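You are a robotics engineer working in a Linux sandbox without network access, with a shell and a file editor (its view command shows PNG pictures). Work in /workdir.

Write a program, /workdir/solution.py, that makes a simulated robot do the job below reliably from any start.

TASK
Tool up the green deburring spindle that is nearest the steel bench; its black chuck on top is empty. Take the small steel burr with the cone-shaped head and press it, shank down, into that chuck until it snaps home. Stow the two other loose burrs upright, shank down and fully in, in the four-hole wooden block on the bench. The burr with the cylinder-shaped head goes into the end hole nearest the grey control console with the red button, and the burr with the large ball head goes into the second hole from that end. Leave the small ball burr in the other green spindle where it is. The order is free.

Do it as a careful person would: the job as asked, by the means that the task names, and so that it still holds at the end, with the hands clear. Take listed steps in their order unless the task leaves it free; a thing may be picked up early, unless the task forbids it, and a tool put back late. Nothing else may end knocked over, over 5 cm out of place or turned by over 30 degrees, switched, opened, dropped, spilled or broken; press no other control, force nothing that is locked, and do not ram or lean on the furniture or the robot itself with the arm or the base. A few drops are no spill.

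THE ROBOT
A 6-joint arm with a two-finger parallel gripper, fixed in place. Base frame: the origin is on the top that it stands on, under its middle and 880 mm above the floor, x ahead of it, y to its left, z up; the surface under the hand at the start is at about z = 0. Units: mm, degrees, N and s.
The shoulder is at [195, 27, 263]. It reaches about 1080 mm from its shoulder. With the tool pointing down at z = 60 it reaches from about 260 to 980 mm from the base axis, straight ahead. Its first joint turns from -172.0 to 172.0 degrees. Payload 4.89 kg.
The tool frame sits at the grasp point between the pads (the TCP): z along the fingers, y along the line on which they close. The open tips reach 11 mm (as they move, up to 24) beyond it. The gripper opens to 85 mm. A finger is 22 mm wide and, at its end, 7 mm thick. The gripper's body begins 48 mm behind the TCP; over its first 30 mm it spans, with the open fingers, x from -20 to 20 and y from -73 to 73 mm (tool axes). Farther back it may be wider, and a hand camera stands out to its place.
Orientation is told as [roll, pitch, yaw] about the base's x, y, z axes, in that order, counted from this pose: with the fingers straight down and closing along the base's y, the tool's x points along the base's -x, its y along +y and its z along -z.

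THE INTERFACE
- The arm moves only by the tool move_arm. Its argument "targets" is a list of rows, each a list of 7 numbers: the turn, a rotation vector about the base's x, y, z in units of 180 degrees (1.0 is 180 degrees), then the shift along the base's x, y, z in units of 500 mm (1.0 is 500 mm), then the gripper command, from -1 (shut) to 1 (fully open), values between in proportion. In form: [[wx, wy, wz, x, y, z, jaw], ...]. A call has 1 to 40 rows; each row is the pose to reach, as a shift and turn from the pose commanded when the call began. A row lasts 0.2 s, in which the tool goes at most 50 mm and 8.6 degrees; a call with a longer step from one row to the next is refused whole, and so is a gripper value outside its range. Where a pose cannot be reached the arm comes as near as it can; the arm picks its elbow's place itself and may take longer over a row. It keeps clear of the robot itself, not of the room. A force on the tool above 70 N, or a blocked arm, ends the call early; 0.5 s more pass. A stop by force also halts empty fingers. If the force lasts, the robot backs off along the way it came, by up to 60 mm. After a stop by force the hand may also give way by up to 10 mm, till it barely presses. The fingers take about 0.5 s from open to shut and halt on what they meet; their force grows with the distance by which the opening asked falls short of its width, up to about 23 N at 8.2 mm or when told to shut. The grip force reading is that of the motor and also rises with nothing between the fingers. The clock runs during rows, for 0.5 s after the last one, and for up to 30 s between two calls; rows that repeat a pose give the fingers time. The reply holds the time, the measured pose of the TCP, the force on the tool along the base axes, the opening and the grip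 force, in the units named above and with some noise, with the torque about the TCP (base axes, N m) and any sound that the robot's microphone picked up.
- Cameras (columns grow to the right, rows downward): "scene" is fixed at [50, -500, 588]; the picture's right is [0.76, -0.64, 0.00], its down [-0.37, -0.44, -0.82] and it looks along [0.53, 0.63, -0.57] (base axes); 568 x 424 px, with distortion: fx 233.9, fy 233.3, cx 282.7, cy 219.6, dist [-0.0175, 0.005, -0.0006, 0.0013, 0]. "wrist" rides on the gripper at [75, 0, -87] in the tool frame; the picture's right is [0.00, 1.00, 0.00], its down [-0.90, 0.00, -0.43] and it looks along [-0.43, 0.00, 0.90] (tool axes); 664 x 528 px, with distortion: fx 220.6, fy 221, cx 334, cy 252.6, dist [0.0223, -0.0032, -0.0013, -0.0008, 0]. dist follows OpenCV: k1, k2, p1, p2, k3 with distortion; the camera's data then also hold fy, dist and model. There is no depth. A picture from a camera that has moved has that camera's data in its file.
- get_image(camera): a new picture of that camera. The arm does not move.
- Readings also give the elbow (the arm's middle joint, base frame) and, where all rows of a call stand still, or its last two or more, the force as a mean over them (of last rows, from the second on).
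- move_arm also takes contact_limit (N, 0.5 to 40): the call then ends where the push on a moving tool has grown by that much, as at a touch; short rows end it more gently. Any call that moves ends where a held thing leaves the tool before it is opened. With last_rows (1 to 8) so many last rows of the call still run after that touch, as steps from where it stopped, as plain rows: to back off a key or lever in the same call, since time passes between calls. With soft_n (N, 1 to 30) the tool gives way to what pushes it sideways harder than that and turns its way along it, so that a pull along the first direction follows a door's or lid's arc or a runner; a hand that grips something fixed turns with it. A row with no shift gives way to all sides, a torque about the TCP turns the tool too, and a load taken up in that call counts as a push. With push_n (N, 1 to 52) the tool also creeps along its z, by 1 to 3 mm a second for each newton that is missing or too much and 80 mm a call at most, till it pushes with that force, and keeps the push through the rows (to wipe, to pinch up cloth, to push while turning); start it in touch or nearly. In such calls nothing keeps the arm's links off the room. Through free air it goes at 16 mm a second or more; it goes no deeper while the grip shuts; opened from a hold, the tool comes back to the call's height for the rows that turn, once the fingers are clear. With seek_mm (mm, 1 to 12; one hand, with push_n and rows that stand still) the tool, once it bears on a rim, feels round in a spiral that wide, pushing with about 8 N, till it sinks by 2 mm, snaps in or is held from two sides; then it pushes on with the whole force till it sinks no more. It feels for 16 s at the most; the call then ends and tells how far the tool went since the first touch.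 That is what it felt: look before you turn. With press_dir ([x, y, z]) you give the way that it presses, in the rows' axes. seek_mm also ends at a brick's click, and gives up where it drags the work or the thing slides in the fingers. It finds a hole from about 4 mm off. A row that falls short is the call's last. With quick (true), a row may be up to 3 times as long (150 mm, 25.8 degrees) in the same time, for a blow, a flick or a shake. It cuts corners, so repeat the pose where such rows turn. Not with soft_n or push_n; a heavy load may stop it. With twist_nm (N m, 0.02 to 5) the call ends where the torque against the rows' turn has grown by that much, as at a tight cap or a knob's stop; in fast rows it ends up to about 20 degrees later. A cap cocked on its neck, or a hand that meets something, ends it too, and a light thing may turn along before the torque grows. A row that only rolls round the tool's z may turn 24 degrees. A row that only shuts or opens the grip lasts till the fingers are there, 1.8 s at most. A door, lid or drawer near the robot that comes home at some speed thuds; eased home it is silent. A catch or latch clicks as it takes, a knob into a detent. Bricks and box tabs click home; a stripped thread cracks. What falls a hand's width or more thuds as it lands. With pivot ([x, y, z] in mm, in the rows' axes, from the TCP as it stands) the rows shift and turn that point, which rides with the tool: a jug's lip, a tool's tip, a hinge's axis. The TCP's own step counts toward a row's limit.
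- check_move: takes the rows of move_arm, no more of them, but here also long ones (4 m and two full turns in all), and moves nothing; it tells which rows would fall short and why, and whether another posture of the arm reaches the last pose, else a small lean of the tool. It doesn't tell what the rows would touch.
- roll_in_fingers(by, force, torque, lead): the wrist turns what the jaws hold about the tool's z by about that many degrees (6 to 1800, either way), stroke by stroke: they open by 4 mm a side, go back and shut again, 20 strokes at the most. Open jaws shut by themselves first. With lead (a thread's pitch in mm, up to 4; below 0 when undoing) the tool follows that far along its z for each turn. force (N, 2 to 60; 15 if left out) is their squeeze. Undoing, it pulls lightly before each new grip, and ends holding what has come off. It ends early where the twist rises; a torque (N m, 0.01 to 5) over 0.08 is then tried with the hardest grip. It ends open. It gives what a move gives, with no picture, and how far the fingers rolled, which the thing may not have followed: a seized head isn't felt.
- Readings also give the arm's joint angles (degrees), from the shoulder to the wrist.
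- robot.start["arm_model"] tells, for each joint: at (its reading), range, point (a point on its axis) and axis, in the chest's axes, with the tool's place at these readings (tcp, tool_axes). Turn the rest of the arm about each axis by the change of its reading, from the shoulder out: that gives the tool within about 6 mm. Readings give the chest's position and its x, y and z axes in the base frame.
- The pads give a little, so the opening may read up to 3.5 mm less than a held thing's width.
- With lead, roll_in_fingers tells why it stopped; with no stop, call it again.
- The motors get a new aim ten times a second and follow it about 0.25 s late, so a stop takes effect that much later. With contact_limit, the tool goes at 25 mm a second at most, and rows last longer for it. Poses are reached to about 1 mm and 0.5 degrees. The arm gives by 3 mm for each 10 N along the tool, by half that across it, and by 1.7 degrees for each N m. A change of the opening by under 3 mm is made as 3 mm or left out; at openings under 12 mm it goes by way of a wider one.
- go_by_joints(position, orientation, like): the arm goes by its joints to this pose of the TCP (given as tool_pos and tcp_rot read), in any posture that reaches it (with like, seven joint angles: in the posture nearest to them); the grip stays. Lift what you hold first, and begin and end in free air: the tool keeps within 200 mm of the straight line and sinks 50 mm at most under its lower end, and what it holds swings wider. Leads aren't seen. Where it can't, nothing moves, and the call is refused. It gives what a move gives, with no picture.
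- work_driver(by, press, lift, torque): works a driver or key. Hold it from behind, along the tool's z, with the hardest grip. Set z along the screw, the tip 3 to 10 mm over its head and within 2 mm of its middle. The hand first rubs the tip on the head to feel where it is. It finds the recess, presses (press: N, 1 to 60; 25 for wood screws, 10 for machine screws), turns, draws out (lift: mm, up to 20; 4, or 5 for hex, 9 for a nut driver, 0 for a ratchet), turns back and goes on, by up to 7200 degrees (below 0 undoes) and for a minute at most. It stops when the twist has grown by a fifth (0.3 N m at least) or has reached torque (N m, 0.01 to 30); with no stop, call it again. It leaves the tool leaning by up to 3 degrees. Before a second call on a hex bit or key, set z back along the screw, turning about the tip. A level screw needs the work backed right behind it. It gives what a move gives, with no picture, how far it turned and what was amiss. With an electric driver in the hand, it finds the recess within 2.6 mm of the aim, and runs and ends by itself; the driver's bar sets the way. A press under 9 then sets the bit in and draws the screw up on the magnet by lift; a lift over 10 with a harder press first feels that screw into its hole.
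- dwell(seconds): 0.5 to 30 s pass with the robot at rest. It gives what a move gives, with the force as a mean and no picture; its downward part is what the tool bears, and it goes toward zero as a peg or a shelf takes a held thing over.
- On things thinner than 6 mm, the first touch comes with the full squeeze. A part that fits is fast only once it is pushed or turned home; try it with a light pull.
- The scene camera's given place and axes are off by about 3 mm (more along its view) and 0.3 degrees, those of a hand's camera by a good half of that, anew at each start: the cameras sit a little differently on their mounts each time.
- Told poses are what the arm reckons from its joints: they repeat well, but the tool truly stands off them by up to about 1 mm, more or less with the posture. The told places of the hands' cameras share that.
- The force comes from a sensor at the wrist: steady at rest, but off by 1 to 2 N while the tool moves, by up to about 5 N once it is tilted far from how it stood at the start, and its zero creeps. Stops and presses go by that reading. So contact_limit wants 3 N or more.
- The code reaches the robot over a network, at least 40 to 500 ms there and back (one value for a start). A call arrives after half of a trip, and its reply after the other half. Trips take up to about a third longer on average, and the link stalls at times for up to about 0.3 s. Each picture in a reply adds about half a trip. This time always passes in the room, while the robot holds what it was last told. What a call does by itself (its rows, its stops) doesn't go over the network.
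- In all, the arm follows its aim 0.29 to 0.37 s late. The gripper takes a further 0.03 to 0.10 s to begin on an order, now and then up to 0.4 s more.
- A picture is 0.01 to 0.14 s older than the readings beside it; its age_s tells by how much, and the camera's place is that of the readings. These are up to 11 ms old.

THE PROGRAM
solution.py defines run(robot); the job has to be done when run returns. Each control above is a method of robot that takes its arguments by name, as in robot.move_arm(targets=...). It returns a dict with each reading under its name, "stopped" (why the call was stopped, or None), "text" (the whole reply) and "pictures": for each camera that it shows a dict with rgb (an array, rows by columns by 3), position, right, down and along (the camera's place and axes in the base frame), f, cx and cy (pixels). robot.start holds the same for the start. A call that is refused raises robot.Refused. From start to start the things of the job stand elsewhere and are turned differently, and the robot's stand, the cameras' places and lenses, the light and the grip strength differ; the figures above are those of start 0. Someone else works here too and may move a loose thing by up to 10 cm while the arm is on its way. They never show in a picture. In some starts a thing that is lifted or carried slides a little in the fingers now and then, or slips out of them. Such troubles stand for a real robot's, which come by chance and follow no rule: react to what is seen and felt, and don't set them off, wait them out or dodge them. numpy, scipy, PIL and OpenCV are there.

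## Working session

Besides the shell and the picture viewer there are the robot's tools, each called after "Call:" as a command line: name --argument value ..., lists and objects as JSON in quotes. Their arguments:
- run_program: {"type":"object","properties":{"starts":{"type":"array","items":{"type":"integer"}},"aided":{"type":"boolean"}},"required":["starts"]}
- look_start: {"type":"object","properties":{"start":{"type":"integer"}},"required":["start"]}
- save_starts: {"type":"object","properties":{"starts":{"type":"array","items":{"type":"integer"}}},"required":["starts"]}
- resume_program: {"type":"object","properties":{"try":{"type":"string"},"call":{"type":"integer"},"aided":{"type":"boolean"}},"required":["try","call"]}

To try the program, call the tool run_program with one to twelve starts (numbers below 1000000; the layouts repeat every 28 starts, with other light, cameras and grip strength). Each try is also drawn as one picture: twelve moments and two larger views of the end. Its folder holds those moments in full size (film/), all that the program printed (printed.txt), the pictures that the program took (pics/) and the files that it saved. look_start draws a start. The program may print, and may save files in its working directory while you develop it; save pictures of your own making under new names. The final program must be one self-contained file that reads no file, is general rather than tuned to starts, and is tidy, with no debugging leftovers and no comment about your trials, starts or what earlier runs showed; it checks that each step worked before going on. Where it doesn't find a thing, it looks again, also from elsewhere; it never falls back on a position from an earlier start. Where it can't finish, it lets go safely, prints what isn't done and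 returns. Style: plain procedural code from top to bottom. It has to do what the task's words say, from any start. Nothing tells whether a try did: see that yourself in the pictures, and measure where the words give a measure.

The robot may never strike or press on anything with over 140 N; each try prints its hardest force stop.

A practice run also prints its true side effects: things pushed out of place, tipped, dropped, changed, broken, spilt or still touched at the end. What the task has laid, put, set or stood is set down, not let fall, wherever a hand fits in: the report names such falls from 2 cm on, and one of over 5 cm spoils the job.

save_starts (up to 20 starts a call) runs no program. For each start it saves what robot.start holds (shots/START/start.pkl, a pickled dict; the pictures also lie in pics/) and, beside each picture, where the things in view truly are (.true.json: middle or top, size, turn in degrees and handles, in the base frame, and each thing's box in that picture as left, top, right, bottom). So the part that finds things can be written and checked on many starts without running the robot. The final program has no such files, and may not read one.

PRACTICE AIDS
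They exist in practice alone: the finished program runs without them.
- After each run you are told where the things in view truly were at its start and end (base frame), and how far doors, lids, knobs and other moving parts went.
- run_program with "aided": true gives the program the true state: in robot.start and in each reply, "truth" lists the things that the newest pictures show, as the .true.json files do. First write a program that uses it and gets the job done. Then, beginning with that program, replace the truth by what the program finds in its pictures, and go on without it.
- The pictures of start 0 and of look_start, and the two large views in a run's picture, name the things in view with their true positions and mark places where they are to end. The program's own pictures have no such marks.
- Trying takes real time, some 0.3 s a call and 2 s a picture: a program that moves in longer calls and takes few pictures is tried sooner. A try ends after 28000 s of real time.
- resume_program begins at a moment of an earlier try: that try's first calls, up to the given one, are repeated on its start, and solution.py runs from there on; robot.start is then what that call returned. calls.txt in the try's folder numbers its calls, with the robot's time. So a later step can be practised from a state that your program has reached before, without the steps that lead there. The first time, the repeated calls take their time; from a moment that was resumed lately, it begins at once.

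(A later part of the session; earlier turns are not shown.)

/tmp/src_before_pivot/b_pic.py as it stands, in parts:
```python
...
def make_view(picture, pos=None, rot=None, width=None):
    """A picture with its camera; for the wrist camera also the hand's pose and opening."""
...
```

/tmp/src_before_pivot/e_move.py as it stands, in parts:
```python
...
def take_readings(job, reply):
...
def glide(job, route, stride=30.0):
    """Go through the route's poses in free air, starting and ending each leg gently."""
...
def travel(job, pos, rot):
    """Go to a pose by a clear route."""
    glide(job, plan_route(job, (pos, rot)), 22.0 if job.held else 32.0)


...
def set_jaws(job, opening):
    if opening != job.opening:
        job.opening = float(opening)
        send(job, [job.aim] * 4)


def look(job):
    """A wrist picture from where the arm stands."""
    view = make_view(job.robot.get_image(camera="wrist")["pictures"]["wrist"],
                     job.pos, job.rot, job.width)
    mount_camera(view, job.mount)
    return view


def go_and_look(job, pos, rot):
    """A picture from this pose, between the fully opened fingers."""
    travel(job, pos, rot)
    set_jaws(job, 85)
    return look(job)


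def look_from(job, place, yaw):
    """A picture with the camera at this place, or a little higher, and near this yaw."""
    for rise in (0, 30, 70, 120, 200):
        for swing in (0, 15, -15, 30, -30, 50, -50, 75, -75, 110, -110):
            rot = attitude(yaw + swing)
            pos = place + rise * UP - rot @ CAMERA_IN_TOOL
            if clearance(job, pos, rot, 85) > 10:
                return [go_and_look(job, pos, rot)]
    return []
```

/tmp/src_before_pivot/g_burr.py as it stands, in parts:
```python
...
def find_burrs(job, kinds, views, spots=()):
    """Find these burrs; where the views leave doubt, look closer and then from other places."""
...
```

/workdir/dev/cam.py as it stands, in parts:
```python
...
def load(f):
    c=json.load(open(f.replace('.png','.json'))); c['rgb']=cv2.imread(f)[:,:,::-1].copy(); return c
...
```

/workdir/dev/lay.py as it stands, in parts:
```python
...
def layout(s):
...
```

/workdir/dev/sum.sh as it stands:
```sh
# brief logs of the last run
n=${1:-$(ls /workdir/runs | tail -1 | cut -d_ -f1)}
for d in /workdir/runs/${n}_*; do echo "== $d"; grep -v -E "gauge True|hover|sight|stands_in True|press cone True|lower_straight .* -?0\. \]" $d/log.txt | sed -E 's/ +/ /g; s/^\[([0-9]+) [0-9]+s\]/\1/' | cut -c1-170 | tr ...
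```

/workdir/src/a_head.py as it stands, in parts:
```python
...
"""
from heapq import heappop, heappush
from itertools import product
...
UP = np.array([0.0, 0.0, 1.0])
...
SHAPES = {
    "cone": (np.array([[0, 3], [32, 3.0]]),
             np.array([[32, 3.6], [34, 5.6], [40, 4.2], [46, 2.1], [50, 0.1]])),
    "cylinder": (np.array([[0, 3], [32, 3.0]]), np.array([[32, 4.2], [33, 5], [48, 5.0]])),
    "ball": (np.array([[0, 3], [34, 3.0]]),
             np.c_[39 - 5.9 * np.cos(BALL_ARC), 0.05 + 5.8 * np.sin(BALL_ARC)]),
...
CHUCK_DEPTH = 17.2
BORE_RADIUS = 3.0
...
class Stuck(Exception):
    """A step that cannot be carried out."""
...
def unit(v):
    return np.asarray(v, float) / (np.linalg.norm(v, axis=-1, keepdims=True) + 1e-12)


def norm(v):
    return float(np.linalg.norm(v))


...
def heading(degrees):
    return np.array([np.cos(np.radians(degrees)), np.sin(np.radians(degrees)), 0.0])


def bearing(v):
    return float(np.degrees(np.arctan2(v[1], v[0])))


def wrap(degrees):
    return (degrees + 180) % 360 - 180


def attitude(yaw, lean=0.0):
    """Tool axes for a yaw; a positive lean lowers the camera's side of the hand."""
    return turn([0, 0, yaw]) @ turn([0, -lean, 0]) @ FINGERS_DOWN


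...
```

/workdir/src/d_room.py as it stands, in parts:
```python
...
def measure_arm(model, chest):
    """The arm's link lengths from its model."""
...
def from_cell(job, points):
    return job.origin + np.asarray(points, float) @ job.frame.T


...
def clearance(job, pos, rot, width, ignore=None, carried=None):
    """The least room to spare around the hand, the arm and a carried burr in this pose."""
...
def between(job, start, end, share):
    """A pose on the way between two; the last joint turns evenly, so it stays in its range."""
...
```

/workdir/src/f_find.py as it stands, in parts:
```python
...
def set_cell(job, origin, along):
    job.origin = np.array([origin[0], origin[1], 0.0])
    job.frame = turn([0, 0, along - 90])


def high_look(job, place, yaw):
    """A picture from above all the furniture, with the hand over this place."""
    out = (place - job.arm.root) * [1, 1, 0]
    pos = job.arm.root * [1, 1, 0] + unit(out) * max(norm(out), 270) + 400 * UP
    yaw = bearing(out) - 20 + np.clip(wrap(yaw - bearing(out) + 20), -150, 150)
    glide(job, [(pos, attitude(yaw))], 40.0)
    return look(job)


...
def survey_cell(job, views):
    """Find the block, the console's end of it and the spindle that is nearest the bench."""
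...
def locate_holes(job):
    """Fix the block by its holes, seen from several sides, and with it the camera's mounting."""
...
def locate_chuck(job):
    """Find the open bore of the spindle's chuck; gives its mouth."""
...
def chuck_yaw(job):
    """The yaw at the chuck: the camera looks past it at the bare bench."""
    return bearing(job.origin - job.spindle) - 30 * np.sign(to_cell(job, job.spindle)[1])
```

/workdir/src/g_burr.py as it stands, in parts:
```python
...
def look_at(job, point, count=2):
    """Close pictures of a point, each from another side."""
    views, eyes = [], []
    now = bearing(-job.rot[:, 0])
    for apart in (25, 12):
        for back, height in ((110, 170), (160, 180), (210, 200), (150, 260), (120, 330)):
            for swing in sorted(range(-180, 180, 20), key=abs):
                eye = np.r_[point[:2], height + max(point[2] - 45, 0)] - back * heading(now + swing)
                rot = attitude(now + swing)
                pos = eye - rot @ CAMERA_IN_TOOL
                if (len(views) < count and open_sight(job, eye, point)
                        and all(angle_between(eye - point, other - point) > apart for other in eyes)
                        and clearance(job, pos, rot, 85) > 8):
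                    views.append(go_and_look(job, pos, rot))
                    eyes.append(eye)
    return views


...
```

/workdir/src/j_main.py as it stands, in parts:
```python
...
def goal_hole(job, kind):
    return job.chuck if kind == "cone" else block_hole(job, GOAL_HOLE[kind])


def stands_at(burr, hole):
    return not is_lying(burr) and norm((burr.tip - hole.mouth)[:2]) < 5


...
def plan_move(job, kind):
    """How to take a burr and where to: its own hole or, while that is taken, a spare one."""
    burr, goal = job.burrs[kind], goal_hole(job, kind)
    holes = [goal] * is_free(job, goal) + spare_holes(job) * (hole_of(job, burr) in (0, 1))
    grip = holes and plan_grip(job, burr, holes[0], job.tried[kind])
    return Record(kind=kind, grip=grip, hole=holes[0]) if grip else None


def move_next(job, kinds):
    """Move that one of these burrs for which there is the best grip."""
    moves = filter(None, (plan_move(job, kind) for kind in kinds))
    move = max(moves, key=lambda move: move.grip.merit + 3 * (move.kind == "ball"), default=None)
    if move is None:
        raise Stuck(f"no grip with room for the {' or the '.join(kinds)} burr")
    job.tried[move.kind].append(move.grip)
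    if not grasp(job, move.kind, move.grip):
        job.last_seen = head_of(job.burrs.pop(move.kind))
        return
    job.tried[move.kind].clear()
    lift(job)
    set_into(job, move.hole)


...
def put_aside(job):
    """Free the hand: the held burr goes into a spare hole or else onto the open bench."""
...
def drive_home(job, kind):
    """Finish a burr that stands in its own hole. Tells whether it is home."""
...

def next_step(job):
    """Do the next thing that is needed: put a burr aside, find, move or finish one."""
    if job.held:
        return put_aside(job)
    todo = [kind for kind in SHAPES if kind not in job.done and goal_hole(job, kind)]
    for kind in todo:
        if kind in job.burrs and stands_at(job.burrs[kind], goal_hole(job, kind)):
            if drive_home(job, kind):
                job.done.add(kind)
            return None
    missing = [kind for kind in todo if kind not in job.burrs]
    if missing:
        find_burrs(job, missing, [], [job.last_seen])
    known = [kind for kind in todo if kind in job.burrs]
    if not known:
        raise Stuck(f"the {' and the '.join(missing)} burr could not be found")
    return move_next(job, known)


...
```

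```bash
cd /workdir && cat > /tmp/h.py <<'E'
__name__='x'
exec(open('/workdir/dev/lay.py').read())
job=layout(0); set_cell(job,(0,0),90); job.furniture={'a':((3000,3000,0),(3001,3001,1),0)}; job.burrs={}
for r in (270,330,400,470,550):
    print(r,[ (b,round(clearance(job,job.arm.root*[1,1,0]+r*heading(b)+400*UP,attitude(b-20),85))) for b in range(-120,130,20)])
for s in range(28):
    j=layout(s); st=pickle.load(open(f'/workdir/shots/{s}/start.pkl','rb'))
    o=j.origin-j.arm.root; h=np.array(st['tool_pos'])-j.arm.root
    print(s, 'block',round(norm(o[:2])), round(bearing(o)), 'cellx',round(bearing(j.frame[:,0])), 'hand',round(norm(h[:2])), round(bearing(h)), round(st['tool_pos'][2]))
E
python3 /tmp/h.py
```

```text
270 [(-120, -44), (-100, -9), (-80, 9), (-60, 49), (-40, 66), (-20, 66), (0, 66), (20, 66), (40, 46), (60, -23), (80, -96), (100, -64), (120, -104)]
330 [(-120, -76), (-100, -66), (-80, -2), (-60, 66), (-40, 66), (-20, 66), (0, 66), (20, 66), (40, 27), (60, -38), (80, -61), (100, -83), (120, -89)]
400 [(-120, -72), (-100, -46), (-80, 25), (-60, 66), (-40, 66), (-20, 66), (0, 66), (20, 66), (40, 41), (60, 15), (80, 13), (100, -37), (120, -70)]
470 [(-120, -80), (-100, -36), (-80, 35), (-60, 66), (-40, 66), (-20, 66), (0, 66), (20, 66), (40, 66), (60, 66), (80, 66), (100, 29), (120, -15)]
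550 [(-120, -95), (-100, -27), (-80, 42), (-60, 66), (-40, 66), (-20, 66), (0, 66), (20, 66), (40, 66), (60, 66), (80, 66), (100, 62), (120, 15)]
0 block 379 -56 cellx 0 hand 459 -62 417
1 block 355 -5 cellx 45 hand 526 20 418
2 block 379 -56 cellx 0 hand 505 -37 507
3 block 338 -52 cellx 0 hand 416 11 477
4 block 378 -56 cellx 0 hand 532 -16 452
5 block 421 -60 cellx 0 hand 449 -63 458
6 block 376 36 cellx 90 hand 515 48 483
7 block 376 36 cellx 90 hand 497 22 505
8 block 355 -5 cellx 45 hand 437 -42 494
9 block 379 -56 cellx 0 hand 520 -51 493
10 block 376 36 cellx 90 hand 540 73 424
11 block 353 -63 cellx 0 hand 417 -23 485
12 block 421 -60 cellx 0 hand 453 -42 443
13 block 379 -56 cellx 0 hand 532 -64 469
14 block 421 -60 cellx 0 hand 509 -82 464
15 block 353 -63 cellx 0 hand 511 -92 426
16 block 338 -52 cellx 0 hand 453 -15 442
17 block 355 -5 cellx 45 hand 382 -36 428
18 block 421 -60 cellx 0 hand 511 -36 490
19 block 379 -56 cellx 0 hand 475 0 504
20 block 379 -56 cellx 0 hand 476 -31 433
21 block 379 -56 cellx 0 hand 527 -85 418
22 block 376 36 cellx 90 hand 386 9 454
23 block 398 -66 cellx 0 hand 544 -79 475
24 block 368 -16 cellx 45 hand 438 -44 463
25 block 376 36 cellx 90 hand 513 -1 442
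26 block 398 -66 cellx 0 hand 479 -52 482
27 block 379 -56 cellx 0 hand 512 -93 441
```

```bash
cd /workdir && python3 - <<'E'
import re
def sub(f,a,b):
    s=open(f).read(); assert s.count(a)==1,(f,a,s.count(a)); open(f,'w').write(s.replace(a,b))
sub('src/f_find.py','''    """A picture from above all the furniture, with the hand over this place."""
    out = (place - job.arm.root) * [1, 1, 0]
    pos = job.arm.root * [1, 1, 0] + unit(out) * max(norm(out), 270) + 400 * UP
    yaw = bearing(out) - 20 + np.clip(wrap(yaw - bearing(out) + 20), -150, 150)
    glide(job, [(pos, attitude(yaw))], 40.0)
    return look(job)
''','''    """A picture from above all the furniture, with the hand as near over a place as it can be."""
    def clear_of_robot(point):
        out = point - job.arm.root
        way = heading(np.clip(bearing(out), -80, 75))
        return job.arm.root * [1, 1, 0] + np.clip(norm(out[:2]), 400, 750) * way + 400 * UP
    pos = clear_of_robot(place)
    ahead = bearing(pos - job.arm.root) - 20
    goal = pos, attitude(ahead + np.clip(wrap(yaw - ahead), -150, 150))
    halfway = between(job, job.aim, goal, 0.5)
    with suppress(Stuck):
        glide(job, [(clear_of_robot(halfway[0]), halfway[1]), goal], 40.0)
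    return look(job)
''')
sub('src/a_head.py','from heapq','from contextlib import suppress\nfrom heapq')
sub('src/e_move.py','''    """A picture from this pose, between the fully opened fingers."""
    travel(job, pos, rot)
    set_jaws(job, 85)
    return look(job)
''','''    """A picture from this pose, between the fully opened fingers; none if the way is barred."""
    try:
        travel(job, pos, rot)
    except Stuck:
        return []
    set_jaws(job, 85)
    return [look(job)]
''')
sub('src/e_move.py','return [go_and_look(job, pos, rot)]','return go_and_look(job, pos, rot)')
sub('src/g_burr.py','''                if (len(views) < count and open_sight''','''                if (len(views) < count and len(eyes) < count + 2 and open_sight''')
sub('src/g_burr.py','views.append(go_and_look(job, pos, rot))','views += go_and_look(job, pos, rot)')
s=open('src/j_main.py').read()
a=s.index('def next_step'); 
s=s[:a]+'''def next_step(job, todo):
    """Do the next thing that is needed: put a burr aside, or finish, find or move one."""
    if job.held:
        job.at_work = [job.held.kind]
        return put_aside(job)
    for kind in todo:
        if kind in job.burrs and stands_at(job.burrs[kind], goal_hole(job, kind)):
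            job.at_work = [kind]
            if not drive_home(job, kind):
                raise Stuck(f"the {kind} burr is not seen to be home")
            return job.done.add(kind)
    job.at_work = [kind for kind in todo if kind not in job.burrs]
    if job.at_work:
        find_burrs(job, job.at_work, [], [job.last_seen])
    known = [kind for kind in todo if kind in job.burrs]
    if not known:
        raise Stuck(f"the {' and the '.join(todo)} burr could not be found")
    return move_next(job, known)


def start_job(robot):
    job = Record(robot=robot, hands={}, furniture={}, burrs={}, held=None, spindle=None, chuck=None,
                 mount=np.zeros(6), opening=85.0, snapped=False, done=set(), at_work=[],
                 tried={kind: [] for kind in SHAPES})
    job.arm = measure_arm(robot.start["arm_model"], np.array(robot.start["chest position"], float))
    take_readings(job, robot.start)
    job.aim = job.pos, job.rot
    return job


def look_around(job):
    """Find the block, the burrs and the chuck."""
    pictures = job.robot.start["pictures"]
    survey_cell(job, [make_view(pictures["scene"]),
                      make_view(pictures["wrist"], job.pos, job.rot, job.width)])
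    views = locate_holes(job)
    job.last_seen = job.origin
    find_burrs(job, list(SHAPES), views)
    try:
        job.chuck = Record(mouth=locate_chuck(job), depth=CHUCK_DEPTH, radius=BORE_RADIUS, rim=3,
                           berth=17, yaw=chuck_yaw(job))
    except Stuck as trouble:
        print(trouble)


def work(job):
    """Take steps until each burr is home or has given too much trouble."""
    patience = dict.fromkeys(SHAPES, 10)
    for _ in range(40):
        todo = [kind for kind in SHAPES
                if kind not in job.done and patience[kind] > 0 and goal_hole(job, kind)]
        if not todo:
            return
        try:
            next_step(job, todo)
        except Stuck as trouble:
            print(trouble)
            for kind in job.at_work:
                patience[kind] -= 1 if isinstance(trouble, Lost) else 3


def withdraw(job):
    """Leave the empty hand open and well above the bench."""
    if job.held:
        with suppress(Lost):
            put_aside(job)
    if job.furniture:
        look_from(job, from_cell(job, [-110, 50, 330]), bearing(job.frame[:, 0]))


def run(robot):
    job = start_job(robot)
    for steps in ((look_around, work), (withdraw,)):
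        try:
            for step in steps:
                step(job)
        except (Stuck, robot.Refused) as trouble:
            print(trouble)
    for kind in SHAPES:
        if kind not in job.done:
            print(f"Not done: the {kind} burr is not home.")
'''
s=s.replace('''    moves = filter(None, (plan_move(job, kind) for kind in kinds))
''','''    job.at_work = kinds
    moves = filter(None, (plan_move(job, kind) for kind in kinds))
''').replace('''    job.tried[move.kind].append(move.grip)
''','''    job.at_work = [move.kind]
    job.tried[move.kind].append(move.grip)
''')
open('src/j_main.py','w').write(s)
E
sh dev/mk.sh
```

```text
(no output)
```

Call:
run_program --starts '[0,4,3,6]' --aided true

```text
start 0: the program ran to its end; ended at 587 s after 335 calls; force stops 0; side effects: none; picture: runs/034_start0/film.png
truly, at the start (base frame, mm): near spindle chuck middle [428.0, -44.0, 273.0], turned to 0.0 degrees (shut 0.0, open 360.0); cylinder burr middle [189.0, -300.0, 4.0], turned -90.0 degrees; fourth burr hole top [270.0, -369.0, 8.0], turned -90.0 degrees; large ball burr middle [178.0, -267.0, 23.0], turned 109.0 degrees; third burr hole top [270.0, -333.0, 8.0], turned -90.0 degrees; near spindle switch middle [219.0, -465.0, 110.0], turned to 0.0 degrees (shut 0.0, open 80.0); far spindle switch middle [219.0, -540.0, 110.0], turned to 0.0 degrees (shut 0.0, open 80.0); near brush switch middle [219.0, -615.0, 110.0], turned to 0.0 degrees (shut 0.0, open 80.0); console emergency stop button middle [300.0, -750.0, 250.0], slid to 0.0 (shut 0.0, open 6.0); cone burr middle [270.0, -261.0, 33.0], turned -90.0 degrees; far brush switch middle [219.0, -690.0, 110.0], turned to 0.0 degrees (shut 0.0, open 80.0);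 near spindle nose middle [428.0, -44.0, 204.0], turned to 0.0 degrees (shut -4.0, open 4.0)
truly, at the end (base frame, mm): cylinder burr middle [270.0, -369.0, 32.0], turned -20.0 degrees; fourth burr hole top [270.0, -369.0, 8.0], turned -90.0 degrees; large ball burr middle [270.0, -333.0, 31.0], turned -139.0 degrees; third burr hole top [270.0, -333.0, 8.0], turned -90.0 degrees; near spindle switch middle [219.0, -465.0, 110.0], turned to 0.0 degrees (shut 0.0, open 80.0); far spindle switch middle [219.0, -540.0, 110.0], turned to 0.0 degrees (shut 0.0, open 80.0); near brush switch middle [219.0, -615.0, 110.0], turned to 0.0 degrees (shut 0.0, open 80.0)
truly, parts that move: near spindle chuck turns from 0 (shut) to 360 (open) degrees: 0 at the start, 0 to 0.6 on the way, 0.6 at the end; near spindle switch turns from 0 (shut) to 80 (open) degrees: 0 at the start, 0 to 0 on the way, 0 at the end; far spindle switch turns from 0 (shut) to 80 (open) degrees: 0 at the start, 0 to 0 on the way, 0 at the end; near brush switch turns from 0 (shut) to 80 (open) degrees: 0 at the start, 0 to 0 on the way, 0 at the end; console emergency stop button slides from 0 (shut) to 6 (open) mm: 0 at the start, 0 to 0 on the way, 0 at the end; far brush switch turns from 0 (shut) to 80 (open) degrees: 0 at the start, 0 to 0 on the way, 0 at the end; near spindle nose turns from -4 (shut) to 4 (open) degrees: 0 at the start, -0.1 to 0.2 on the way, 0 at the end
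the cylinder burr did not go into its hole

start 4: the program ran to its end; ended at 374 s after 190 calls; force stops 0; side effects: none; picture: runs/034_start4/film.png
truly, at the start (base frame, mm): near spindle chuck middle [428.0, -45.0, 273.0], turned to 0.0 degrees (shut 0.0, open 360.0); cylinder burr middle [189.0, -300.0, 4.0], turned -90.0 degrees; fourth burr hole top [270.0, -369.0, 8.0], turned -90.0 degrees; large ball burr middle [99.0, -329.0, 23.0], turned 4.0 degrees; third burr hole top [270.0, -333.0, 8.0], turned -90.0 degrees; small ball burr middle [780.0, -35.0, 284.0], turned -90.0 degrees; far spindle chuck middle [780.0, -35.0, 267.0], turned to 0.0 degrees (shut 0.0, open 360.0); near spindle nose middle [428.0, -45.0, 204.0], turned to 0.0 degrees (shut -4.0, open 4.0); far spindle nose middle [780.0, -35.0, 201.0], turned to 0.0 degrees (shut -4.0, open 4.0)
truly, at the end (base frame, mm): cylinder burr middle [270.0, -370.0, 32.0], turned 32.0 degrees; fourth burr hole top [270.0, -369.0, 8.0], turned -90.0 degrees; large ball burr middle [269.0, -332.0, 31.0], turned 156.0 degrees; third burr hole top [270.0, -333.0, 8.0], turned -90.0 degrees; near spindle switch middle [219.0, -465.0, 110.0], turned to 0.0 degrees (shut 0.0, open 80.0); far spindle switch middle [219.0, -540.0, 110.0], turned to 0.0 degrees (shut 0.0, open 80.0); near brush switch middle [219.0, -615.0, 110.0], turned to 0.0 degrees (shut 0.0, open 80.0); far brush switch middle [219.0, -690.0, 110.0], turned to 0.0 degrees (shut 0.0, open 80.0)
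truly, parts that move: near spindle chuck turns from 0 (shut) to 360 (open) degrees: 0 at the start, 0 to 1.1 on the way, 1.1 at the end; far spindle chuck turns from 0 (shut) to 360 (open) degrees: 0 at the start, 0 to 0 on the way, 0 at the end; near spindle nose turns from -4 (shut) to 4 (open) degrees: 0 at the start, -0.1 to 0.1 on the way, 0 at the end; far spindle nose turns from -4 (shut) to 4 (open) degrees: 0 at the start, 0 to 0 on the way, 0 at the end; near spindle switch turns from 0 (shut) to 80 (open) degrees: 0 at the start, 0 to 0 on the way, 0 at the end; far spindle switch turns from 0 (shut) to 80 (open) degrees: 0 at the start, 0 to 0 on the way, 0 at the end; near brush switch turns from 0 (shut) to 80 (open) degrees: 0 at the start, 0 to 0 on the way, 0 at the end; console emergency stop button slides from 0 (shut) to 6 (open) mm: 0 at the start, 0 to 0 on the way, 0 at the end

start 3: the program ran to its end; ended at 538 s after 261 calls; force stops 0; side effects: none; picture: runs/034_start3/film.png
truly, at the start (base frame, mm): near spindle chuck middle [428.0, 5.0, 273.0], turned to 0.0 degrees (shut 0.0, open 360.0); cylinder burr middle [189.0, -250.0, 4.0], turned -90.0 degrees; fourth burr hole top [270.0, -319.0, 8.0], turned -90.0 degrees; large ball burr middle [311.0, -143.0, 23.0], turned 58.0 degrees; third burr hole top [270.0, -283.0, 8.0], turned -90.0 degrees; near spindle nose middle [428.0, 5.0, 204.0], turned to 0.0 degrees (shut -4.0, open 4.0); small ball burr middle [780.0, 15.0, 284.0], turned -90.0 degrees; far spindle chuck middle [780.0, 15.0, 267.0], turned to 0.0 degrees (shut 0.0, open 360.0); far spindle nose middle [780.0, 15.0, 201.0], turned to 0.0 degrees (shut -4.0, open 4.0)
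truly, at the end (base frame, mm): near spindle chuck middle [428.0, 5.0, 273.0], turned to -0.6 degrees (shut 0.0, open 360.0); cylinder burr middle [270.0, -319.0, 32.0], turned -136.0 degrees; fourth burr hole top [270.0, -319.0, 8.0], turned -90.0 degrees; large ball burr middle [270.0, -284.0, 31.0], turned -179.0 degrees; third burr hole top [270.0, -283.0, 8.0], turned -90.0 degrees; near spindle switch middle [219.0, -415.0, 110.0], turned to 0.0 degrees (shut 0.0, open 80.0); near spindle nose middle [428.0, 5.0, 204.0], turned to 0.0 degrees (shut -4.0, open 4.0); cone burr middle [428.0, 5.0, 289.0], turned 156.0 degrees; far spindle switch middle [219.0, -490.0, 110.0], turned to 0.0 degrees (shut 0.0, open 80.0); near brush switch middle [219.0, -565.0, 110.0], turned to 0.0 degrees (shut 0.0, open 80.0)
truly, parts that move: near spindle chuck turns from 0 (shut) to 360 (open) degrees: 0 at the start, -0.6 to 0 on the way, -0.6 at the end; near spindle nose turns from -4 (shut) to 4 (open) degrees: 0 at the start, -0.3 to 0.3 on the way, 0 at the end; far spindle chuck turns from 0 (shut) to 360 (open) degrees: 0 at the start, 0 to 0 on the way, 0 at the end; far spindle nose turns from -4 (shut) to 4 (open) degrees: 0 at the start, 0 to 0 on the way, 0 at the end; near spindle switch turns from 0 (shut) to 80 (open) degrees: 0 at the start, 0 to 0 on the way, 0 at the end; near brush switch turns from 0 (shut) to 80 (open) degrees: 0 at the start, 0 to 0 on the way, 0 at the end; console emergency stop button slides from 0 (shut) to 6 (open) mm: 0 at the start, 0 to 0 on the way, 0 at the end; far spindle switch turns from 0 (shut) to 80 (open) degrees: 0 at the start, 0 to 0 on the way, 0 at the end
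the cylinder burr did not go into its hole

start 6: the program ran to its end; ended at 1068 s after 494 calls; force stops 0; side effects: none; picture: runs/034_start6/film.png
truly, at the start (base frame, mm): near spindle chuck middle [95.0, 378.0, 273.0], turned to 0.0 degrees (shut 0.0, open 360.0); cylinder burr middle [350.0, 139.0, 4.0], turned 0.0 degrees; fourth burr hole top [419.0, 220.0, 8.0], turned 0.0 degrees; large ball burr middle [328.0, -101.0, 23.0], turned 35.0 degrees; third burr hole top [383.0, 220.0, 8.0], turned 0.0 degrees; near spindle nose middle [95.0, 378.0, 204.0], turned to 0.0 degrees (shut -4.0, open 4.0); near spindle switch middle [515.0, 169.0, 110.0], turned to 0.0 degrees (shut 0.0, open 80.0)
truly, at the end (base frame, mm): cylinder burr middle [418.0, 220.0, 32.0], turned -73.0 degrees; fourth burr hole top [419.0, 220.0, 8.0], turned 0.0 degrees; large ball burr middle [383.0, 220.0, 31.0], turned 138.0 degrees; third burr hole top [383.0, 220.0, 8.0], turned 0.0 degrees; near spindle switch middle [515.0, 169.0, 110.0], turned to 0.0 degrees (shut 0.0, open 80.0); near spindle nose middle [94.0, 378.0, 204.0], turned to -0.0 degrees (shut -4.0, open 4.0); far spindle switch middle [590.0, 169.0, 110.0], turned to 0.0 degrees (shut 0.0, open 80.0); near brush switch middle [665.0, 169.0, 110.0], turned to 0.0 degrees (shut 0.0, open 80.0); far brush switch middle [740.0, 169.0, 110.0], turned to 0.0 degrees (shut 0.0, open 80.0)
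truly, parts that move: near spindle chuck turns from 0 (shut) to 360 (open) degrees: 0 at the start, -5.1 to 0.6 on the way, -4.5 at the end; near spindle nose turns from -4 (shut) to 4 (open) degrees: 0 at the start, -0.3 to 0.6 on the way, -0 at the end; near spindle switch turns from 0 (shut) to 80 (open) degrees: 0 at the start, 0 to 0 on the way, 0 at the end; far spindle switch turns from 0 (shut) to 80 (open) degrees: 0 at the start, 0 to 0 on the way, 0 at the end; near brush switch turns from 0 (shut) to 80 (open) degrees: 0 at the start, 0 to 0 on the way, 0 at the end; console emergency stop button slides from 0 (shut) to 6 (open) mm: 0 at the start, 0 to 0 on the way, 0 at the end; far brush switch turns from 0 (shut) to 80 (open) degrees: 0 at the start, 0 to 0 on the way, 0 at the end; far spindle nose turns from -4 (shut) to 4 (open) degrees: 0 at the start, 0 to 0 on the way, 0 at the end
the ball burr slipped out of the fingers
the arm did not reach its goal
```

```bash
cd /workdir && sh dev/sum.sh
```

```text
== /workdir/runs/034_start0
22 chuck [428.4 -44.29 281.6 ];22 move cone (array([-150.3, 0. , 0. , 24. , 10. , 10. ]), array([159., 270., 282.]));22 move cylinder None;22 move ball (array([-114.3, -12. , 0. , 24. , 10. , 7.9]), array([ -0., -18., 28.]));32 grasp ball True 11.2;39 touch True [-7.7 0.2 52.4];43 lower_straight [ 0. -0.1 -4.3];44 sink [ 0. -0.6 -19.8];52 inspect ball 0.2 0.91;52 move cone (array([-62.1, 0. , 0. , 24. , 10. , 10. ]), array([159., 270., 282.]));52 move cylinder (array([359.8, 0. , 0. , 24. , 7.8, 1.3]), array([ 0., -54., 28.]));62 grasp cone True 10.9;70 touch True [-4.8 -8. 48.8];76 lower_straight [ 0.2 -0.3 -0.1];99 tilt_in [ 0.5 0.1 -4.6];100 sink [ 0.3 0. -16.8];[115] !! None ['heard: snap'] [-1.0, 0.3, 15.7] [427.6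, -41.2, 337.3] 0.0;121 inspect cone -0.6 0.82;121 move cylinder (array([179.8, 0. , 0. , 24. , 7.8, 1.8]), array([ 0., -54., 28.]));133 grasp cylinder True 9.9;137 straighten [-0.31 0. -0.95] [-33. 35. 11.] 9.6;140 gauge False tip [12.3 -0.1 60.1] ax [-18. 0.] tilt 0.1 w 9.6 err [ 1.6 -2.3 2.6] 26;143 touch True [11.4 -0.1 62.2];145 gauge False tip [11.4 -0.1 62.2] ax [-18. 0.] tilt 0.1 w 9.6 err [ 2.2 -3.1 0.9] 26;148 gauge False tip [11.4 -0.1 62.2] ax [-18. 0.] tilt 0.1 w 9.6 err [ 1.4 -4. 0.8] 26;151 touch True [11.6 -0.1 61.9];153 gauge False tip [11.6 -0.1 61.9] ax [-18. 0.] tilt 0.1 w 9.6 err [ 0.5 -3.8 1.2] 27;156 gauge False tip [11.6 -0.1 61.9] ax [-18. 0.] tilt 0.1 w 9.6 err [-0. -3.2 1.6] 27;159 touch True [11.6 -0.1 61.7];161 gauge False tip [11.6 -0.1 61.7] ax [-18. 0.] tilt 0.1 w 9.6 err [-0.7 -3.3 0.8] 27;164 gauge False tip [11.6 -0.1 61.7] ax [-18. 0.] tilt 0.2 w 9.6 err [ 3.1 -3.1 2.5] 24;167 touch True [11. -0.1 63.3];169 gauge False tip [11. -0.1 63.3] ax [-18. 0.] tilt 0.2 w 9.6 err [ 2.9 -4.4 1.4] 24;172 gauge False tip [11. -0.1 63.3] ax [-18. 0.] tilt 0.3 w 9.6 err [ 1.1 -6. 2.2] 23;175 touch True [10.4 -0.1 64.7];177 gauge False tip [10.4 -0.1 64.7] ax [-18. 0.] tilt 0.3 w 9.6 err [ 1.5 -6.7 0.6] 24;180 gauge False tip [10.4 -0.1 64.7] ax [-18. 0.] tilt 0.1 w 9.6 err [-0.7 -6.8 0.5] 23;183 touch True [10.7 -0.1 64. ];185 gauge False tip [10.7 -0.1 64. ] ax [-18. 0.] tilt 0.1 w 9.6 err [-1.3 -7. 2.4] 22;193 touch True [ 8.2 -0.3 66.3];197 lower_straight [ 0.2 -0.5 -4.2];199 gauge False tip [ 8.5 -0.2 66.2] ax [-12. 0.] tilt 0.4 w 9.6 err [-3.4 -5.9 -0.7] 17;201 gauge False tip [ 8.5 -0.2 66.2] ax [-12. 0.] tilt 0.5 w 9.6 err [-3.3 -5. -0.8] 17;203 gauge False tip [ 8.5 -0.2 66.2] ax [-12. 0.] tilt 0.4 w 9.6 err [-3.2 -5. 0.1] 17;205 gauge False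 tip [ 8.5 -0.2 66.2] ax [-12. 0.] tilt 0.5 w 9.6 err [-3.2 -6. -0.1] 17;207 gauge False tip [ 8.5 -0.2 66.2] ax [-12. 0.] tilt 0.5 w 9.6 err [-3.1 -5.2 -0.1] 17;207 sink [ 0.1 -1.3 -11.1];208 stands_in False;216 touch True [ 7.1 -0.4 65.8];221 lower_straight [-0.3 -0.3 -4.3];223 gauge False tip [ 7. -0.2 65.8] ax [-6. 0.] tilt 0.2 w 9.6 err [-0.6 -4.5 -0.7] 13;225 gauge False tip [ 7. -0.2 65.8] ax [-6. 0.] tilt 0.2 w 9.6 err [-1.1 -4.5 -0.9] 13;227 gauge False tip [ 7. -0.2 65.8] ax [-6. 0.] tilt 0.2 w 9.6 err [-0.5 -4.5 -0.9] 13;229 gauge False tip [ 7. -0.2 65.8] ax [-6. 0.] tilt 0.2 w 9.6 err [-0.4 -4.6 -0. ] 12;231 gauge False tip [ 7. -0.2 65.8] ax [-6. 0.] tilt 0.3 w 9.6 err [-0.5 -4.5 -0.1] 13;231 sink [ -0.4 -0.5 -12.1];232 stands_in False;233 insert RAISED the cylinder burr did not go into its hole;238 touch True [ 6.6 0.3 66.3];247 lower_straight [ 0.3 -0.1 -4.1];249 gauge False tip [ 8.3 0.8 66.1] ax [-7. -1.] tilt 0.8 w 9.6 err [4.7 0.7 1.5] 12;251 gauge False tip [ 8.3 0.8 66.1] ax [-7. -1.] tilt 0.8 w 9.6 err [4.6 0.8 1.5] 12;253 gauge False tip [ 8.3 0.8 66.1] ax [-7. -1.] tilt 0.8 w 9.6 err [4.8 0.7 1.4] 12;255 gauge False tip [ 8.3 0.8 66.1] ax [-7. -1.] tilt 0.8 w 9.6 err [4.6 0.7 1.3] 12;257 gauge False tip [ 8.3 0.8 66.1] ax [-7. -1.] tilt 0.8 w 9.6 err [4.8 0.7 1.3] 12;257 sink [ 0.8 -0.4 -10.7];258 stands_in False;266 touch True [ 6.9 -0.4 67.3];271 lower_straight [ 0.1 -0.7 -3.9];273 gauge False tip [ 7. 0.3 67.3] ax [-5. -1.] tilt 0.8 w 9.6 err [ 4. -1.8 -0.3] 13;275 gauge False tip [ 7. 0.3 67.3] ax [-5. -1.] tilt 0.8 w 9.6 err [ 4.1 -1.9 -0.4] 13;277 gauge False tip [ 7. 0.3 67.3] ax [-5. -1.] tilt 0.8 w 9.6 err [ 4.1 -1.8 -0.4] 13;279 gauge False tip [ 7. 0.3 67.3] ax [-5. -1.] tilt 0.8 w 9.6 err [ 4.1 -1.8 -0.4] 13;281 gauge False tip [ 7. 0.3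 67.3] ax [-5. -1.] tilt 0.8 w 9.6 err [ 4.2 -1.7 -0.5] 13;281 sink [ 0.4 -0.6 -11.5];282 stands_in False;292 touch True [ 5.6 0.2 66.8];298 lower_straight [-0.2 -1.1 -4.5];299 sink [ -0.4 -1. -20.2];302 put aside;302 move cylinder (array([28.3, 15. , 0. , 24. , 10. , 7.8]), array([ 0., -54., 28.]));312 grasp cylinder True 9.6;319 touch True [ 9.8 0. 53.1];324 lower_straight [-0.2 -0.3 -4.8];325 sink [ 0.1 -0.5 -20.1];333 inspect cylinder -0.4 0.72;333 DONE {'cylinder', 'cone', 'ball'};
== /workdir/runs/034_start3
22 chuck [427.86 5.71 281.6 ];22 move cone (array([-148.3, 0. , 0. , 24. , 10. , 10. ]), array([158., 270., 282.]));22 move cylinder (array([179.8, 15. , 0. , 24. , 8.4, -0.1]), array([ 0., -54., 28.]));22 move ball (array([-118.3, -12. , 0. , 24. , 10. , 8. ]), array([ 0., -18., 28.]));32 grasp ball True 11.2;39 touch True [-9.4 -0.1 52.8];43 lower_straight [-0.1 -0. -4. ];44 sink [ -0.1 -0.1 -20. ];52 inspect ball 0.1 0.88;52 move cone (array([-58.1, 0. , 0. , 24. , 10. , 10. ]), array([158., 270., 282.]));52 move cylinder (array([359.8, -15. , 0. , 24. , 8.9, 0.2]), array([ 0., -54., 28.]));62 grasp cone True 10.9;68 touch True [-0.4 -0.8 48.7];72 lower_straight [-0. 0.1 -0.3];93 tilt_in [ 1.3 0.2 -0.4];94 sink [ 1. 0.3 -0.2];102 touch True [-3.6 -1.1 48.4];108 lower_straight [ 0.3 0.1 -0.1];131 tilt_in [-0.5 -0.1 -3.8];132 sink [ -0.4 0.1 -16.7];[147] !! None ['heard: snap'] [-0.5, 0.0, 15.8] [427.1, 8.6, 337.0] 0.0;153 inspect cone -0.4 0.9;153 move cylinder (array([359.8, -15. , 0. , 24. , 8.9, -0.2]), array([ 0., -54., 28.]));166 grasp cylinder True 9.9;170 straighten [-0.3 0. -0.95] [-33. 0. 11.] 9.6;179 touch True [-5.1 -0.4 60.3];184 lower_straight [-0.2 0.6 -0.2];204 tilt_in [-0. 0.3 -0.5];205 sink [ 0.1 0.4 -0.5];206 insert RAISED the cylinder burr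 did not go into its hole;211 GLIDE [(array([ 277., -210., 101.]), array([ 0., -11.])), (array([ 261., -201., 97.]), array([ 0., -11.])), (array([ 278., -210., 101.]), array([ 0., -11.]))] ['tcp_r;211 touch_rim RAISED the arm did not reach its goal;211 insert RAISED the arm did not reach its goal;216 put aside;224 move cylinder (array([130.3, 15. , 0. , 24. , 10. , 7.2]), array([ 0., -54., 28.]));237 grasp cylinder True 9.9;244 touch True [11.7 -0.2 51.4];250 lower_straight [ 0. 0.2 -4.1];251 sink [ 0.1 0.3 -20. ];259 inspect cylinder -0.3 0.72;259 DONE {'cone', 'cylinder', 'ball'};
== /workdir/runs/034_start4
23 chuck [427.51 -44.89 281.6 ];23 move cone (array([-150.1, 0. , 0. , 24. , 10. , 10. ]), array([157., 270., 282.]));23 move cylinder (array([179.6, 15. , 0. , 24. , 10. , 1.5]), array([ 0., -54., 28.]));23 move ball (array([-150.1, 15. , 0. , 24. , 10. , 7.8]), array([ 0., -18., 28.]));33 grasp ball True 11.2;40 touch True [ 9.8 0.1 52. ];47 lower_straight [ 0.1 0.1 -4.6];48 sink [ -0.3 0.5 -20. ];56 inspect ball 0.1 0.85;56 move cone (array([-57.9, 0. , 0. , 24. , 10. , 10. ]), array([157., 270., 282.]));56 move cylinder (array([359.6, -15. , 0. , 24. , 10. , 1.3]), array([ 0., -54., 28.]));66 grasp cone True 10.8;72 touch True [-0.4 0.5 48.4];76 lower_straight [-0. -0.2 -0.1];97 tilt_in [ 0.1 0.2 -4. ];98 sink [ 0.3 -0.2 -17. ];[112] !! None ['heard: snap'] [-0.3, 0.1, 12.9] [426.5, -41.5, 336.6] 0.0;118 inspect cone -0.5 0.81;118 move cylinder (array([179.6, 15. , 0. , 24. , 10. , 1.7]), array([ 0., -54., 28.]));130 grasp cylinder True 9.9;134 straighten [-0.31 0. -0.95] [-33. -0. 11.] 9.7;140 touch True [21.8 -0.2 58.6];145 lower_straight [ 0.3 0.5 -0.3];179 tilt_in [ 0.1 0.7 -8.5];180 sink [ -0.1 0.2 -19.9];188 inspect cylinder 0.0 0.64;188 DONE {'cylinder',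 'ball', 'cone'};
== /workdir/runs/034_start6
31 chuck [ 94.4 377.88 281.6 ];31 move cone (array([-10.9, -12. , 0. , 24. , 8.2, 6.4]), array([158., 270., 282.]));31 move cylinder (array([-90.1, 0. , 0. , 24. , 10. , 3.4]), array([ 0., -54., 28.]));31 move ball (array([-10.9, -12. , 0. , 24. , 10. , 8.2]), array([ 0., -18., 28.]));44 grasp ball True 11.1;[46] !! stopped in row 20: the held thing left the tool; the commanded pose is now the measured one [] [-0.2, -0.4, -0.5] [364.9, 36.3, 95.8] 0.0;46 GLIDE [(array([ 330., -102., 73.]), array([-11., 12.])), (array([385., 120., 110.]), array([93., 12.])), (array([381., 245., 95.]), array([93., 12.])), (array([365., 3;46 insert RAISED the ball burr slipped out of the fingers;59 move cone (array([ 90. , -12. , 0. , 24. , 8.2, 6.4]), array([158., 270., 282.]));59 move cylinder (array([89.9, 0. , 0. , 24. , 10. , 4. ]), array([ 0., -54., 28.]));59 move ball (array([47.8, 0. , 0. , 24. , 10. , 3.7]), array([ 0., -18., 28.]));71 grasp ball True 11.1;76 straighten [-0.31 0. -0.95] [-33. 0. 11.] 11.1;84 touch True [11. -0.5 56.3];89 lower_straight [ 0.1 0. -4.6];90 sink [ 0.3 0.1 -20.1];98 inspect ball -0.1 0.86;98 move cone (array([ 46.2, -12. , 0. , 24. , 8.2, 6.4]), array([158., 270., 282.]));98 move cylinder (array([89.9, 0. , 0. , 24. , 10. , 3.7]), array([ 0., -54., 28.]));108 grasp cone True 10.7;116 touch True [-7.7 -0.5 47.3];121 lower_straight [ 0. -0. 0.1];121 tilt_in [ 0. -0. 0.1];122 sink [ 0.1 -0. 0.1];134 touch True [-8.1 -3. 47.3];145 lower_straight [-0.2 0. 0.2];163 tilt_in [-0. 1. -0.1];164 sink [-0.2 1.3 -0.1];172 touch True [-7.2 -0.6 47.5];176 tilt_in [-0.1 0.6 0. ];177 sink [-0.1 0.7 0. ];189 touch True [-7. -2.6 47.5];202 lower_straight [-0.4 -0.2 -0.3];220 tilt_in [-0.1 1. -0.1];221 sink [ 0.1 0.8 -0.1];229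 touch True [-6.6 -4.4 46.9];254 tilt_in [ 0.4 0. -4. ];269 sink [ 0.3 -0.2 -7.7];279 touch True [-9.2 -8.5 45.5];284 lower_straight [ 0.1 0.1 -0.1];301 tilt_in [ 0.1 1.1 -0.1];302 sink [ 0.5 0.6 -0.1];312 GLIDE [(array([103., 387., 342.]), array([36., 16.])), (array([ 99., 379., 338.]), array([36., 16.])), (array([103., 387., 342.]), array([36., 15.]))] ['tcp_rot: [20.;312 touch_rim RAISED the arm did not reach its goal;312 insert RAISED the arm did not reach its goal;316 straighten [-0.3 0. -0.95] [33. 36. 10.] 10.4;316 insert RAISED the cone burr did not go into its hole;320 put aside;329 move cone (array([205.3, 15. , 0. , 24. , 2.3, -6.4]), array([158., 270., 282.]));329 move cylinder (array([89.9, 0. , 0. , 24. , 10. , 3.5]), array([ 0., -54., 28.]));341 grasp cylinder True 10.0;345 straighten [-0.3 -0. -0.95] [-33. 36. 11.] 9.6;352 touch True [ 9.2 0.3 55.2];356 lower_straight [-0.5 -0.1 -3.8];357 sink [ -0.3 0.1 -18.9];365 inspect cylinder 0.4 0.54;365 move cone (array([25.3, 0. , 0. , 24. , 4.1, -2.2]), array([158., 270., 282.]));377 grasp cone True 11.1;382 straighten [-0.31 0. -0.95] [-33. 35. 11.] 10.7;391 touch True [ 9.7 3.4 50.9];416 tilt_in [0.2 1.2 0.1];417 sink [-0. 1.6 0.1];427 touch True [10.5 7.5 50.2];433 lower_straight [-0. -0. -0.4];459 tilt_in [ 0.9 0.4 -4. ];463 sink [ 0.6 0.2 -17.2];[479] !! None ['heard: snap'] [-0.3, -0.2, 17.8] [98.6, 377.0, 337.1] 0.0;481 GLIDE [(array([ 99., 377., 363.]), array([29., 7.])), (array([106., 380., 422.]), array([29., 7.])), (array([ 72., 405., 334.]), array([-51., 0.])), (array([100., 377;488 inspect cone -0.5 0.78;488 DONE {'ball', 'cylinder', 'cone'};
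```

```bash
cd /workdir && grep -h GLIDE runs/034_start3/log.txt runs/034_start6/log.txt | cut -c1-900; sed -n '/^\[1[23][0-9] /p;/^\[14[0-9] /p' runs/034_start0/log.txt | cut -c1-200; cat dev/t9.py
```

```text
[211 398s] GLIDE [(array([ 277., -210.,  101.]), array([  0., -11.])), (array([ 261., -201.,   97.]), array([  0., -11.])), (array([ 278., -210.,  101.]), array([  0., -11.]))] ['tcp_rot: [-1.3, -10.9, 0.1]', 'joint angles: [-80.1, -5.1, 0.0, 159.5, 157.6, 79.5, -79.7]', 'elbow: [60.1, 38.1, 686.1]', "out of reach, approached as far as the arm can: row 1 (row 1: the arm would meet the robot's body; short by 4.0 mm and 0.0 degrees)", "joints allow a turn about the tool's z of: [0.0, -90.0]"]
[46 136s] GLIDE [(array([ 330., -102.,   73.]), array([-11.,  12.])), (array([385., 120., 110.]), array([93., 12.])), (array([381., 245.,  95.]), array([93., 12.])), (array([365.,  36.,  96.]), array([53.,  8.]))] ['tcp_rot: [-0.9, 8.0, 52.8]', 'joint angles: [-12.6, 2.5, 0.0, 149.9, 149.9, 97.7, -65.3]', 'elbow: [79.9, 3.1, 688.0]', "joints allow a turn about the tool's z of: [240.0, -110.0]", 'stopped in row 20: the held thing left the tool; the commanded pose is now the measured one']
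[312 637s] GLIDE [(array([103., 387., 342.]), array([36., 16.])), (array([ 99., 379., 338.]), array([36., 16.])), (array([103., 387., 342.]), array([36., 15.]))] ['tcp_rot: [20.1, 15.1, 36.0]', 'joint angles: [47.8, -16.8, 0.0, 120.1, 92.6, 67.3, 12.4]', 'elbow: [-27.9, -87.1, 670.0]', "out of reach, approached as far as the arm can: row 2 (row 2: the arm would meet the robot's body; short by 7.0 mm and 0.0 degrees)", "joints allow a turn about the tool's z of: [160.0, -180.0]"]
[481 995s] GLIDE [(array([ 99., 377., 363.]), array([29.,  7.])), (array([106., 380., 422.]), array([29.,  7.])), (array([ 72., 405., 334.]), array([-51.,   0.])), (array([100., 377., 381.]), array([29.,  7.]))] ['tcp_rot: [0.1, 7.1, 29.2]', 'joint angles: [60.6, -15.8, 0.0, 111.7, 90.0, 86.2, 31.2]', 'elbow: [-3.1, -97.1, 671.9]', "out of reach, approached as far as the arm can: row 2 (row 2: the arm would meet the robot's body; short by 13.0 mm and 0.0 degrees)", "joints allow a turn about the tool's z of: [140.0, -200.0]"]
[121 225s]  inspect cone -0.6 0.82
[121 225s] move cylinder (array([179.8,   0. ,   0. ,  24. ,   7.8,   1.8]), array([  0., -54.,  28.]))
[133 246s]  grasp cylinder True 9.9
[137 259s]  straighten [-0.31  0.   -0.95] [-33.  35.  11.] 9.6
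[140 271s]   gauge False tip [12.3 -0.1 60.1] ax [-18.   0.] tilt 0.1 w 9.6 err [ 1.6 -2.3  2.6] 26
[140 271s]   hover None yaw -52
[143 278s]   touch True [11.4 -0.1 62.2]
[145 279s]   gauge False tip [11.4 -0.1 62.2] ax [-18.   0.] tilt 0.1 w 9.6 err [ 2.2 -3.1  0.9] 26
[145 279s]   hover None yaw -52
[148 284s]   gauge False tip [11.4 -0.1 62.2] ax [-18.   0.] tilt 0.1 w 9.6 err [ 1.4 -4.   0.8] 26
[148 284s]   hover None yaw -76
exec(open('/workdir/dev/off.py').read())
import sys
job,V=load_run(sys.argv[1]); ims=[]; kind=sys.argv[3]
NAME = dict(cone='cone burr', cylinder='cylinder burr', ball='large ball burr')
for n in map(int,sys.argv[2].split(',')):
    v=[v for v in V if v.meta['n']==n][0]; t=v.meta['truth'][NAME[kind]]
    b=Record(kind=kind,tip=np.array(t['centre'])-LENGTH[kind]/2*UP,axis=UP,support=n)
    if t['tilt']>60: b=job.burrs[kind]
    print(n,t['centre'],t['tilt'],'tip in tool',(b.tip-v.pos)@v.rot)
    ims.append(draw(v,b,4,(40,55)))
sheet(ims,min(len(ims),4))
```

```bash
cd /workdir && cat dev/parts.py; ls dev; cat dev/m8.py | head -60; cat dev/off.py
```

```text
__name__='x'
exec(open('/workdir/dev/lay.py').read())
def parts(job,pos,rot,width):
    boxes, points, ends = hand_shape(job, width)
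    points = pos + points @ rot.T
    middles, radii, room, upper_arm = arm_balls(job.arm, pos, rot)
    d=dict(room=room, floor=points[~ends, 2].min() - 3, foot=box_distance(points,*PLATE).min()-6, footarm=(box_distance(middles,*PLATE)-radii).min()-22,
      col=column_gap(job, points).min() - 15, colarm=(column_gap(job, middles[:32]) - radii[:32]).min() - 26, mast=(mast_gap(middles) - radii).min(),
      up=segment_distance(points[::5], *upper_arm).min() - 80)
    for k,(lo,hi,b) in job.furniture.items():
        d[k]=box_distance(to_cell(job,points),lo,hi).min()-b
        d[k+'/arm']=(box_distance(to_cell(job,middles),lo,hi)-radii-np.where(np.arange(len(radii))<7,2,10)).min()-b
    return ' '.join(f'{k}:{v:.0f}' for k,v in sorted(d.items(),key=lambda t:t[1]) if v<8)
base.py
cam.py
dbg.py
e1.py
e2.py
e3.py
e4.py
e5.py
e6.py
job012.pkl
job012.py
kin.py
lay.py
m1.py
m2.py
m3.py
m4.py
m5.py
m6.py
m7.py
m8.py
m9.py
mk.sh
off.py
parts.py
res.py
sum.sh
t1.py
t10.py
t2.py
t3.py
t5.py
t6.py
t7.py
t8.py
t9.py
import re
def run(robot):
    job = start_job(robot)
    arm = job.arm
    def info(p):
        hp = p[0] + hand_shape(job, 85)[1] @ p[1].T
        d = box_distance(hp, (-122, -220, 75), (150, 125, 100))
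        return 'tcp %s thin %.0f at %s full %.0f room %.0f' % (p[0].round(), d.min(), hand_shape(job, 85)[1][d.argmin()].round(), box_distance(hp, *FOOT).min(), arm_balls(arm, *p)[2])
    def sweep(tag, poses):
        lead = [between(job, job.aim, poses[0], s) for s in (.25, .5, .75)]
        t = robot.check_move(targets=rows_for(job, lead + poses))['text']
        m = re.search(r'rows? (\d+)', t)
        if not m: print(tag, 'ok', t[:80]); return
        k = int(m.group(1)) - 4
        print(tag, k, info(poses[max(k, 0)]), 'body' if 'body' in t else t[:120])
    for yaw, lean, y, z in ((180, 15, -250, 24), (180, 30, -250, 22), (0, -15, -250, 24), (0, -30, -250, 22), (180, 30, -190, 22), (180, 55, -190, 22), (0, -55, -190, 22), (180, 20, -190, 90)):
        sweep(f'{yaw} {lean}', [(np.array([x, y, z]), attitude(yaw, lean)) for x in np.linspace(210, 102, 37)])
import json,glob,os,sys
import numpy as np, cv2
G={}
for f in sorted(glob.glob('/workdir/src/*.py')):
    exec(compile(open(f).read(),f,'exec'),globals())
MOUNT=np.array([[0,1,0],[-.9025,0,-.4306],[-.4306,0,.9025]])
def lv(f,width=85.,offset=None):
    c=json.load(open(f.replace('.png','.json'))); c['rgb']=cv2.imread(f)[:,:,::-1].copy()
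    if 'scene' in f: return make_view(c)
    A=np.array([c['right'],c['down'],c['along']]); R=A.T@MOUNT; p=np.array(c['position'])-R@CAMERA_IN_TOOL
    v=make_view(c,p,R,width)
    if offset is not None: mount_camera(v,np.array(offset))
    return v
def draw(v,b,k=5,half=(45,60),floor=None,mask=True):
    u0,v0=(project(v,b.tip+25*b.axis)-half).round().astype(int)
    M=np.array([[k,0,-u0*k+(k-1)/2],[0,k,-v0*k+(k-1)/2]],float)
    im=cv2.warpAffine((255*(v.rgb[:,:,::-1]/255.)**.7).astype(np.uint8),M,(2*half[0]*k,2*half[1]*k),flags=cv2.INTER_CUBIC)
    if mask:
        m=cv2.warpAffine(v.free,M,(2*half[0]*k,2*half[1]*k),flags=cv2.INTER_NEAREST)
        im[cv2.morphologyEx(m,cv2.MORPH_GRADIENT,np.ones((2,2),np.uint8))>0]=(255,128,0)
    P,N=burr_outline(v,b.kind,b.tip,b.axis,floor)
    for p in project(v,P): cv2.circle(im,tuple((M@[*p,1]).round().astype(int).tolist()),1,(0,255,0),-1)
    cv2.putText(im,f'{b.kind} {b.support:.2f}',(2,14),0,.5,(0,0,255))
    return im
def sheet(ims,cols,out='/tmp/a.png'):
    ims=list(ims)
    while len(ims)%cols: ims.append(ims[0]*0)
    cv2.imwrite(out,np.vstack([np.hstack(ims[i:i+cols]) for i in range(0,len(ims),cols)]))
np.set_printoptions(precision=2,suppress=True,linewidth=200)
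import pickle
def load_run(d):
    V=pickle.load(open(d+'/views.pkl','rb')); fs=sorted(glob.glob(d+'/pics/*wrist.png'),key=lambda f:int(os.path.basename(f).split('_')[0]))[1:]
    job=Record(**pickle.load(open(d+'/job.pkl','rb'))) if os.path.exists(d+'/job.pkl') else None
    out=[]
    for m,f in zip(V,fs):
        c=json.load(open(f.replace('.png','.json'))); c['rgb']=cv2.imread(f)[:,:,::-1].copy()
        v=make_view(c,m['pos'],m['rot'],m['width']); mount_camera(v,V[-1]['mount']); v.meta=m; v.file=f; out.append(v)
    return job,out
```

```bash
cd /workdir && python3 dev/t9.py runs/034_start0 140,164,193,199 cylinder
```

```text
140 [272.0, -372.0, 63.0] 26 tip in tool [15.86  0.02 61.73]
164 [270.0, -371.0, 64.0] 24 tip in tool [16.46 -0.64 62.78]Traceback (most recent call last):
  File "/workdir/dev/t9.py", line 6, in <module>
    v=[v for v in V if v.meta['n']==n][0]; t=v.meta['truth'][NAME[kind]]
      ~~~~~~~~~~~~~~~~~~~~~~~~~~~~~~~~^^^
IndexError: list index out of range
```

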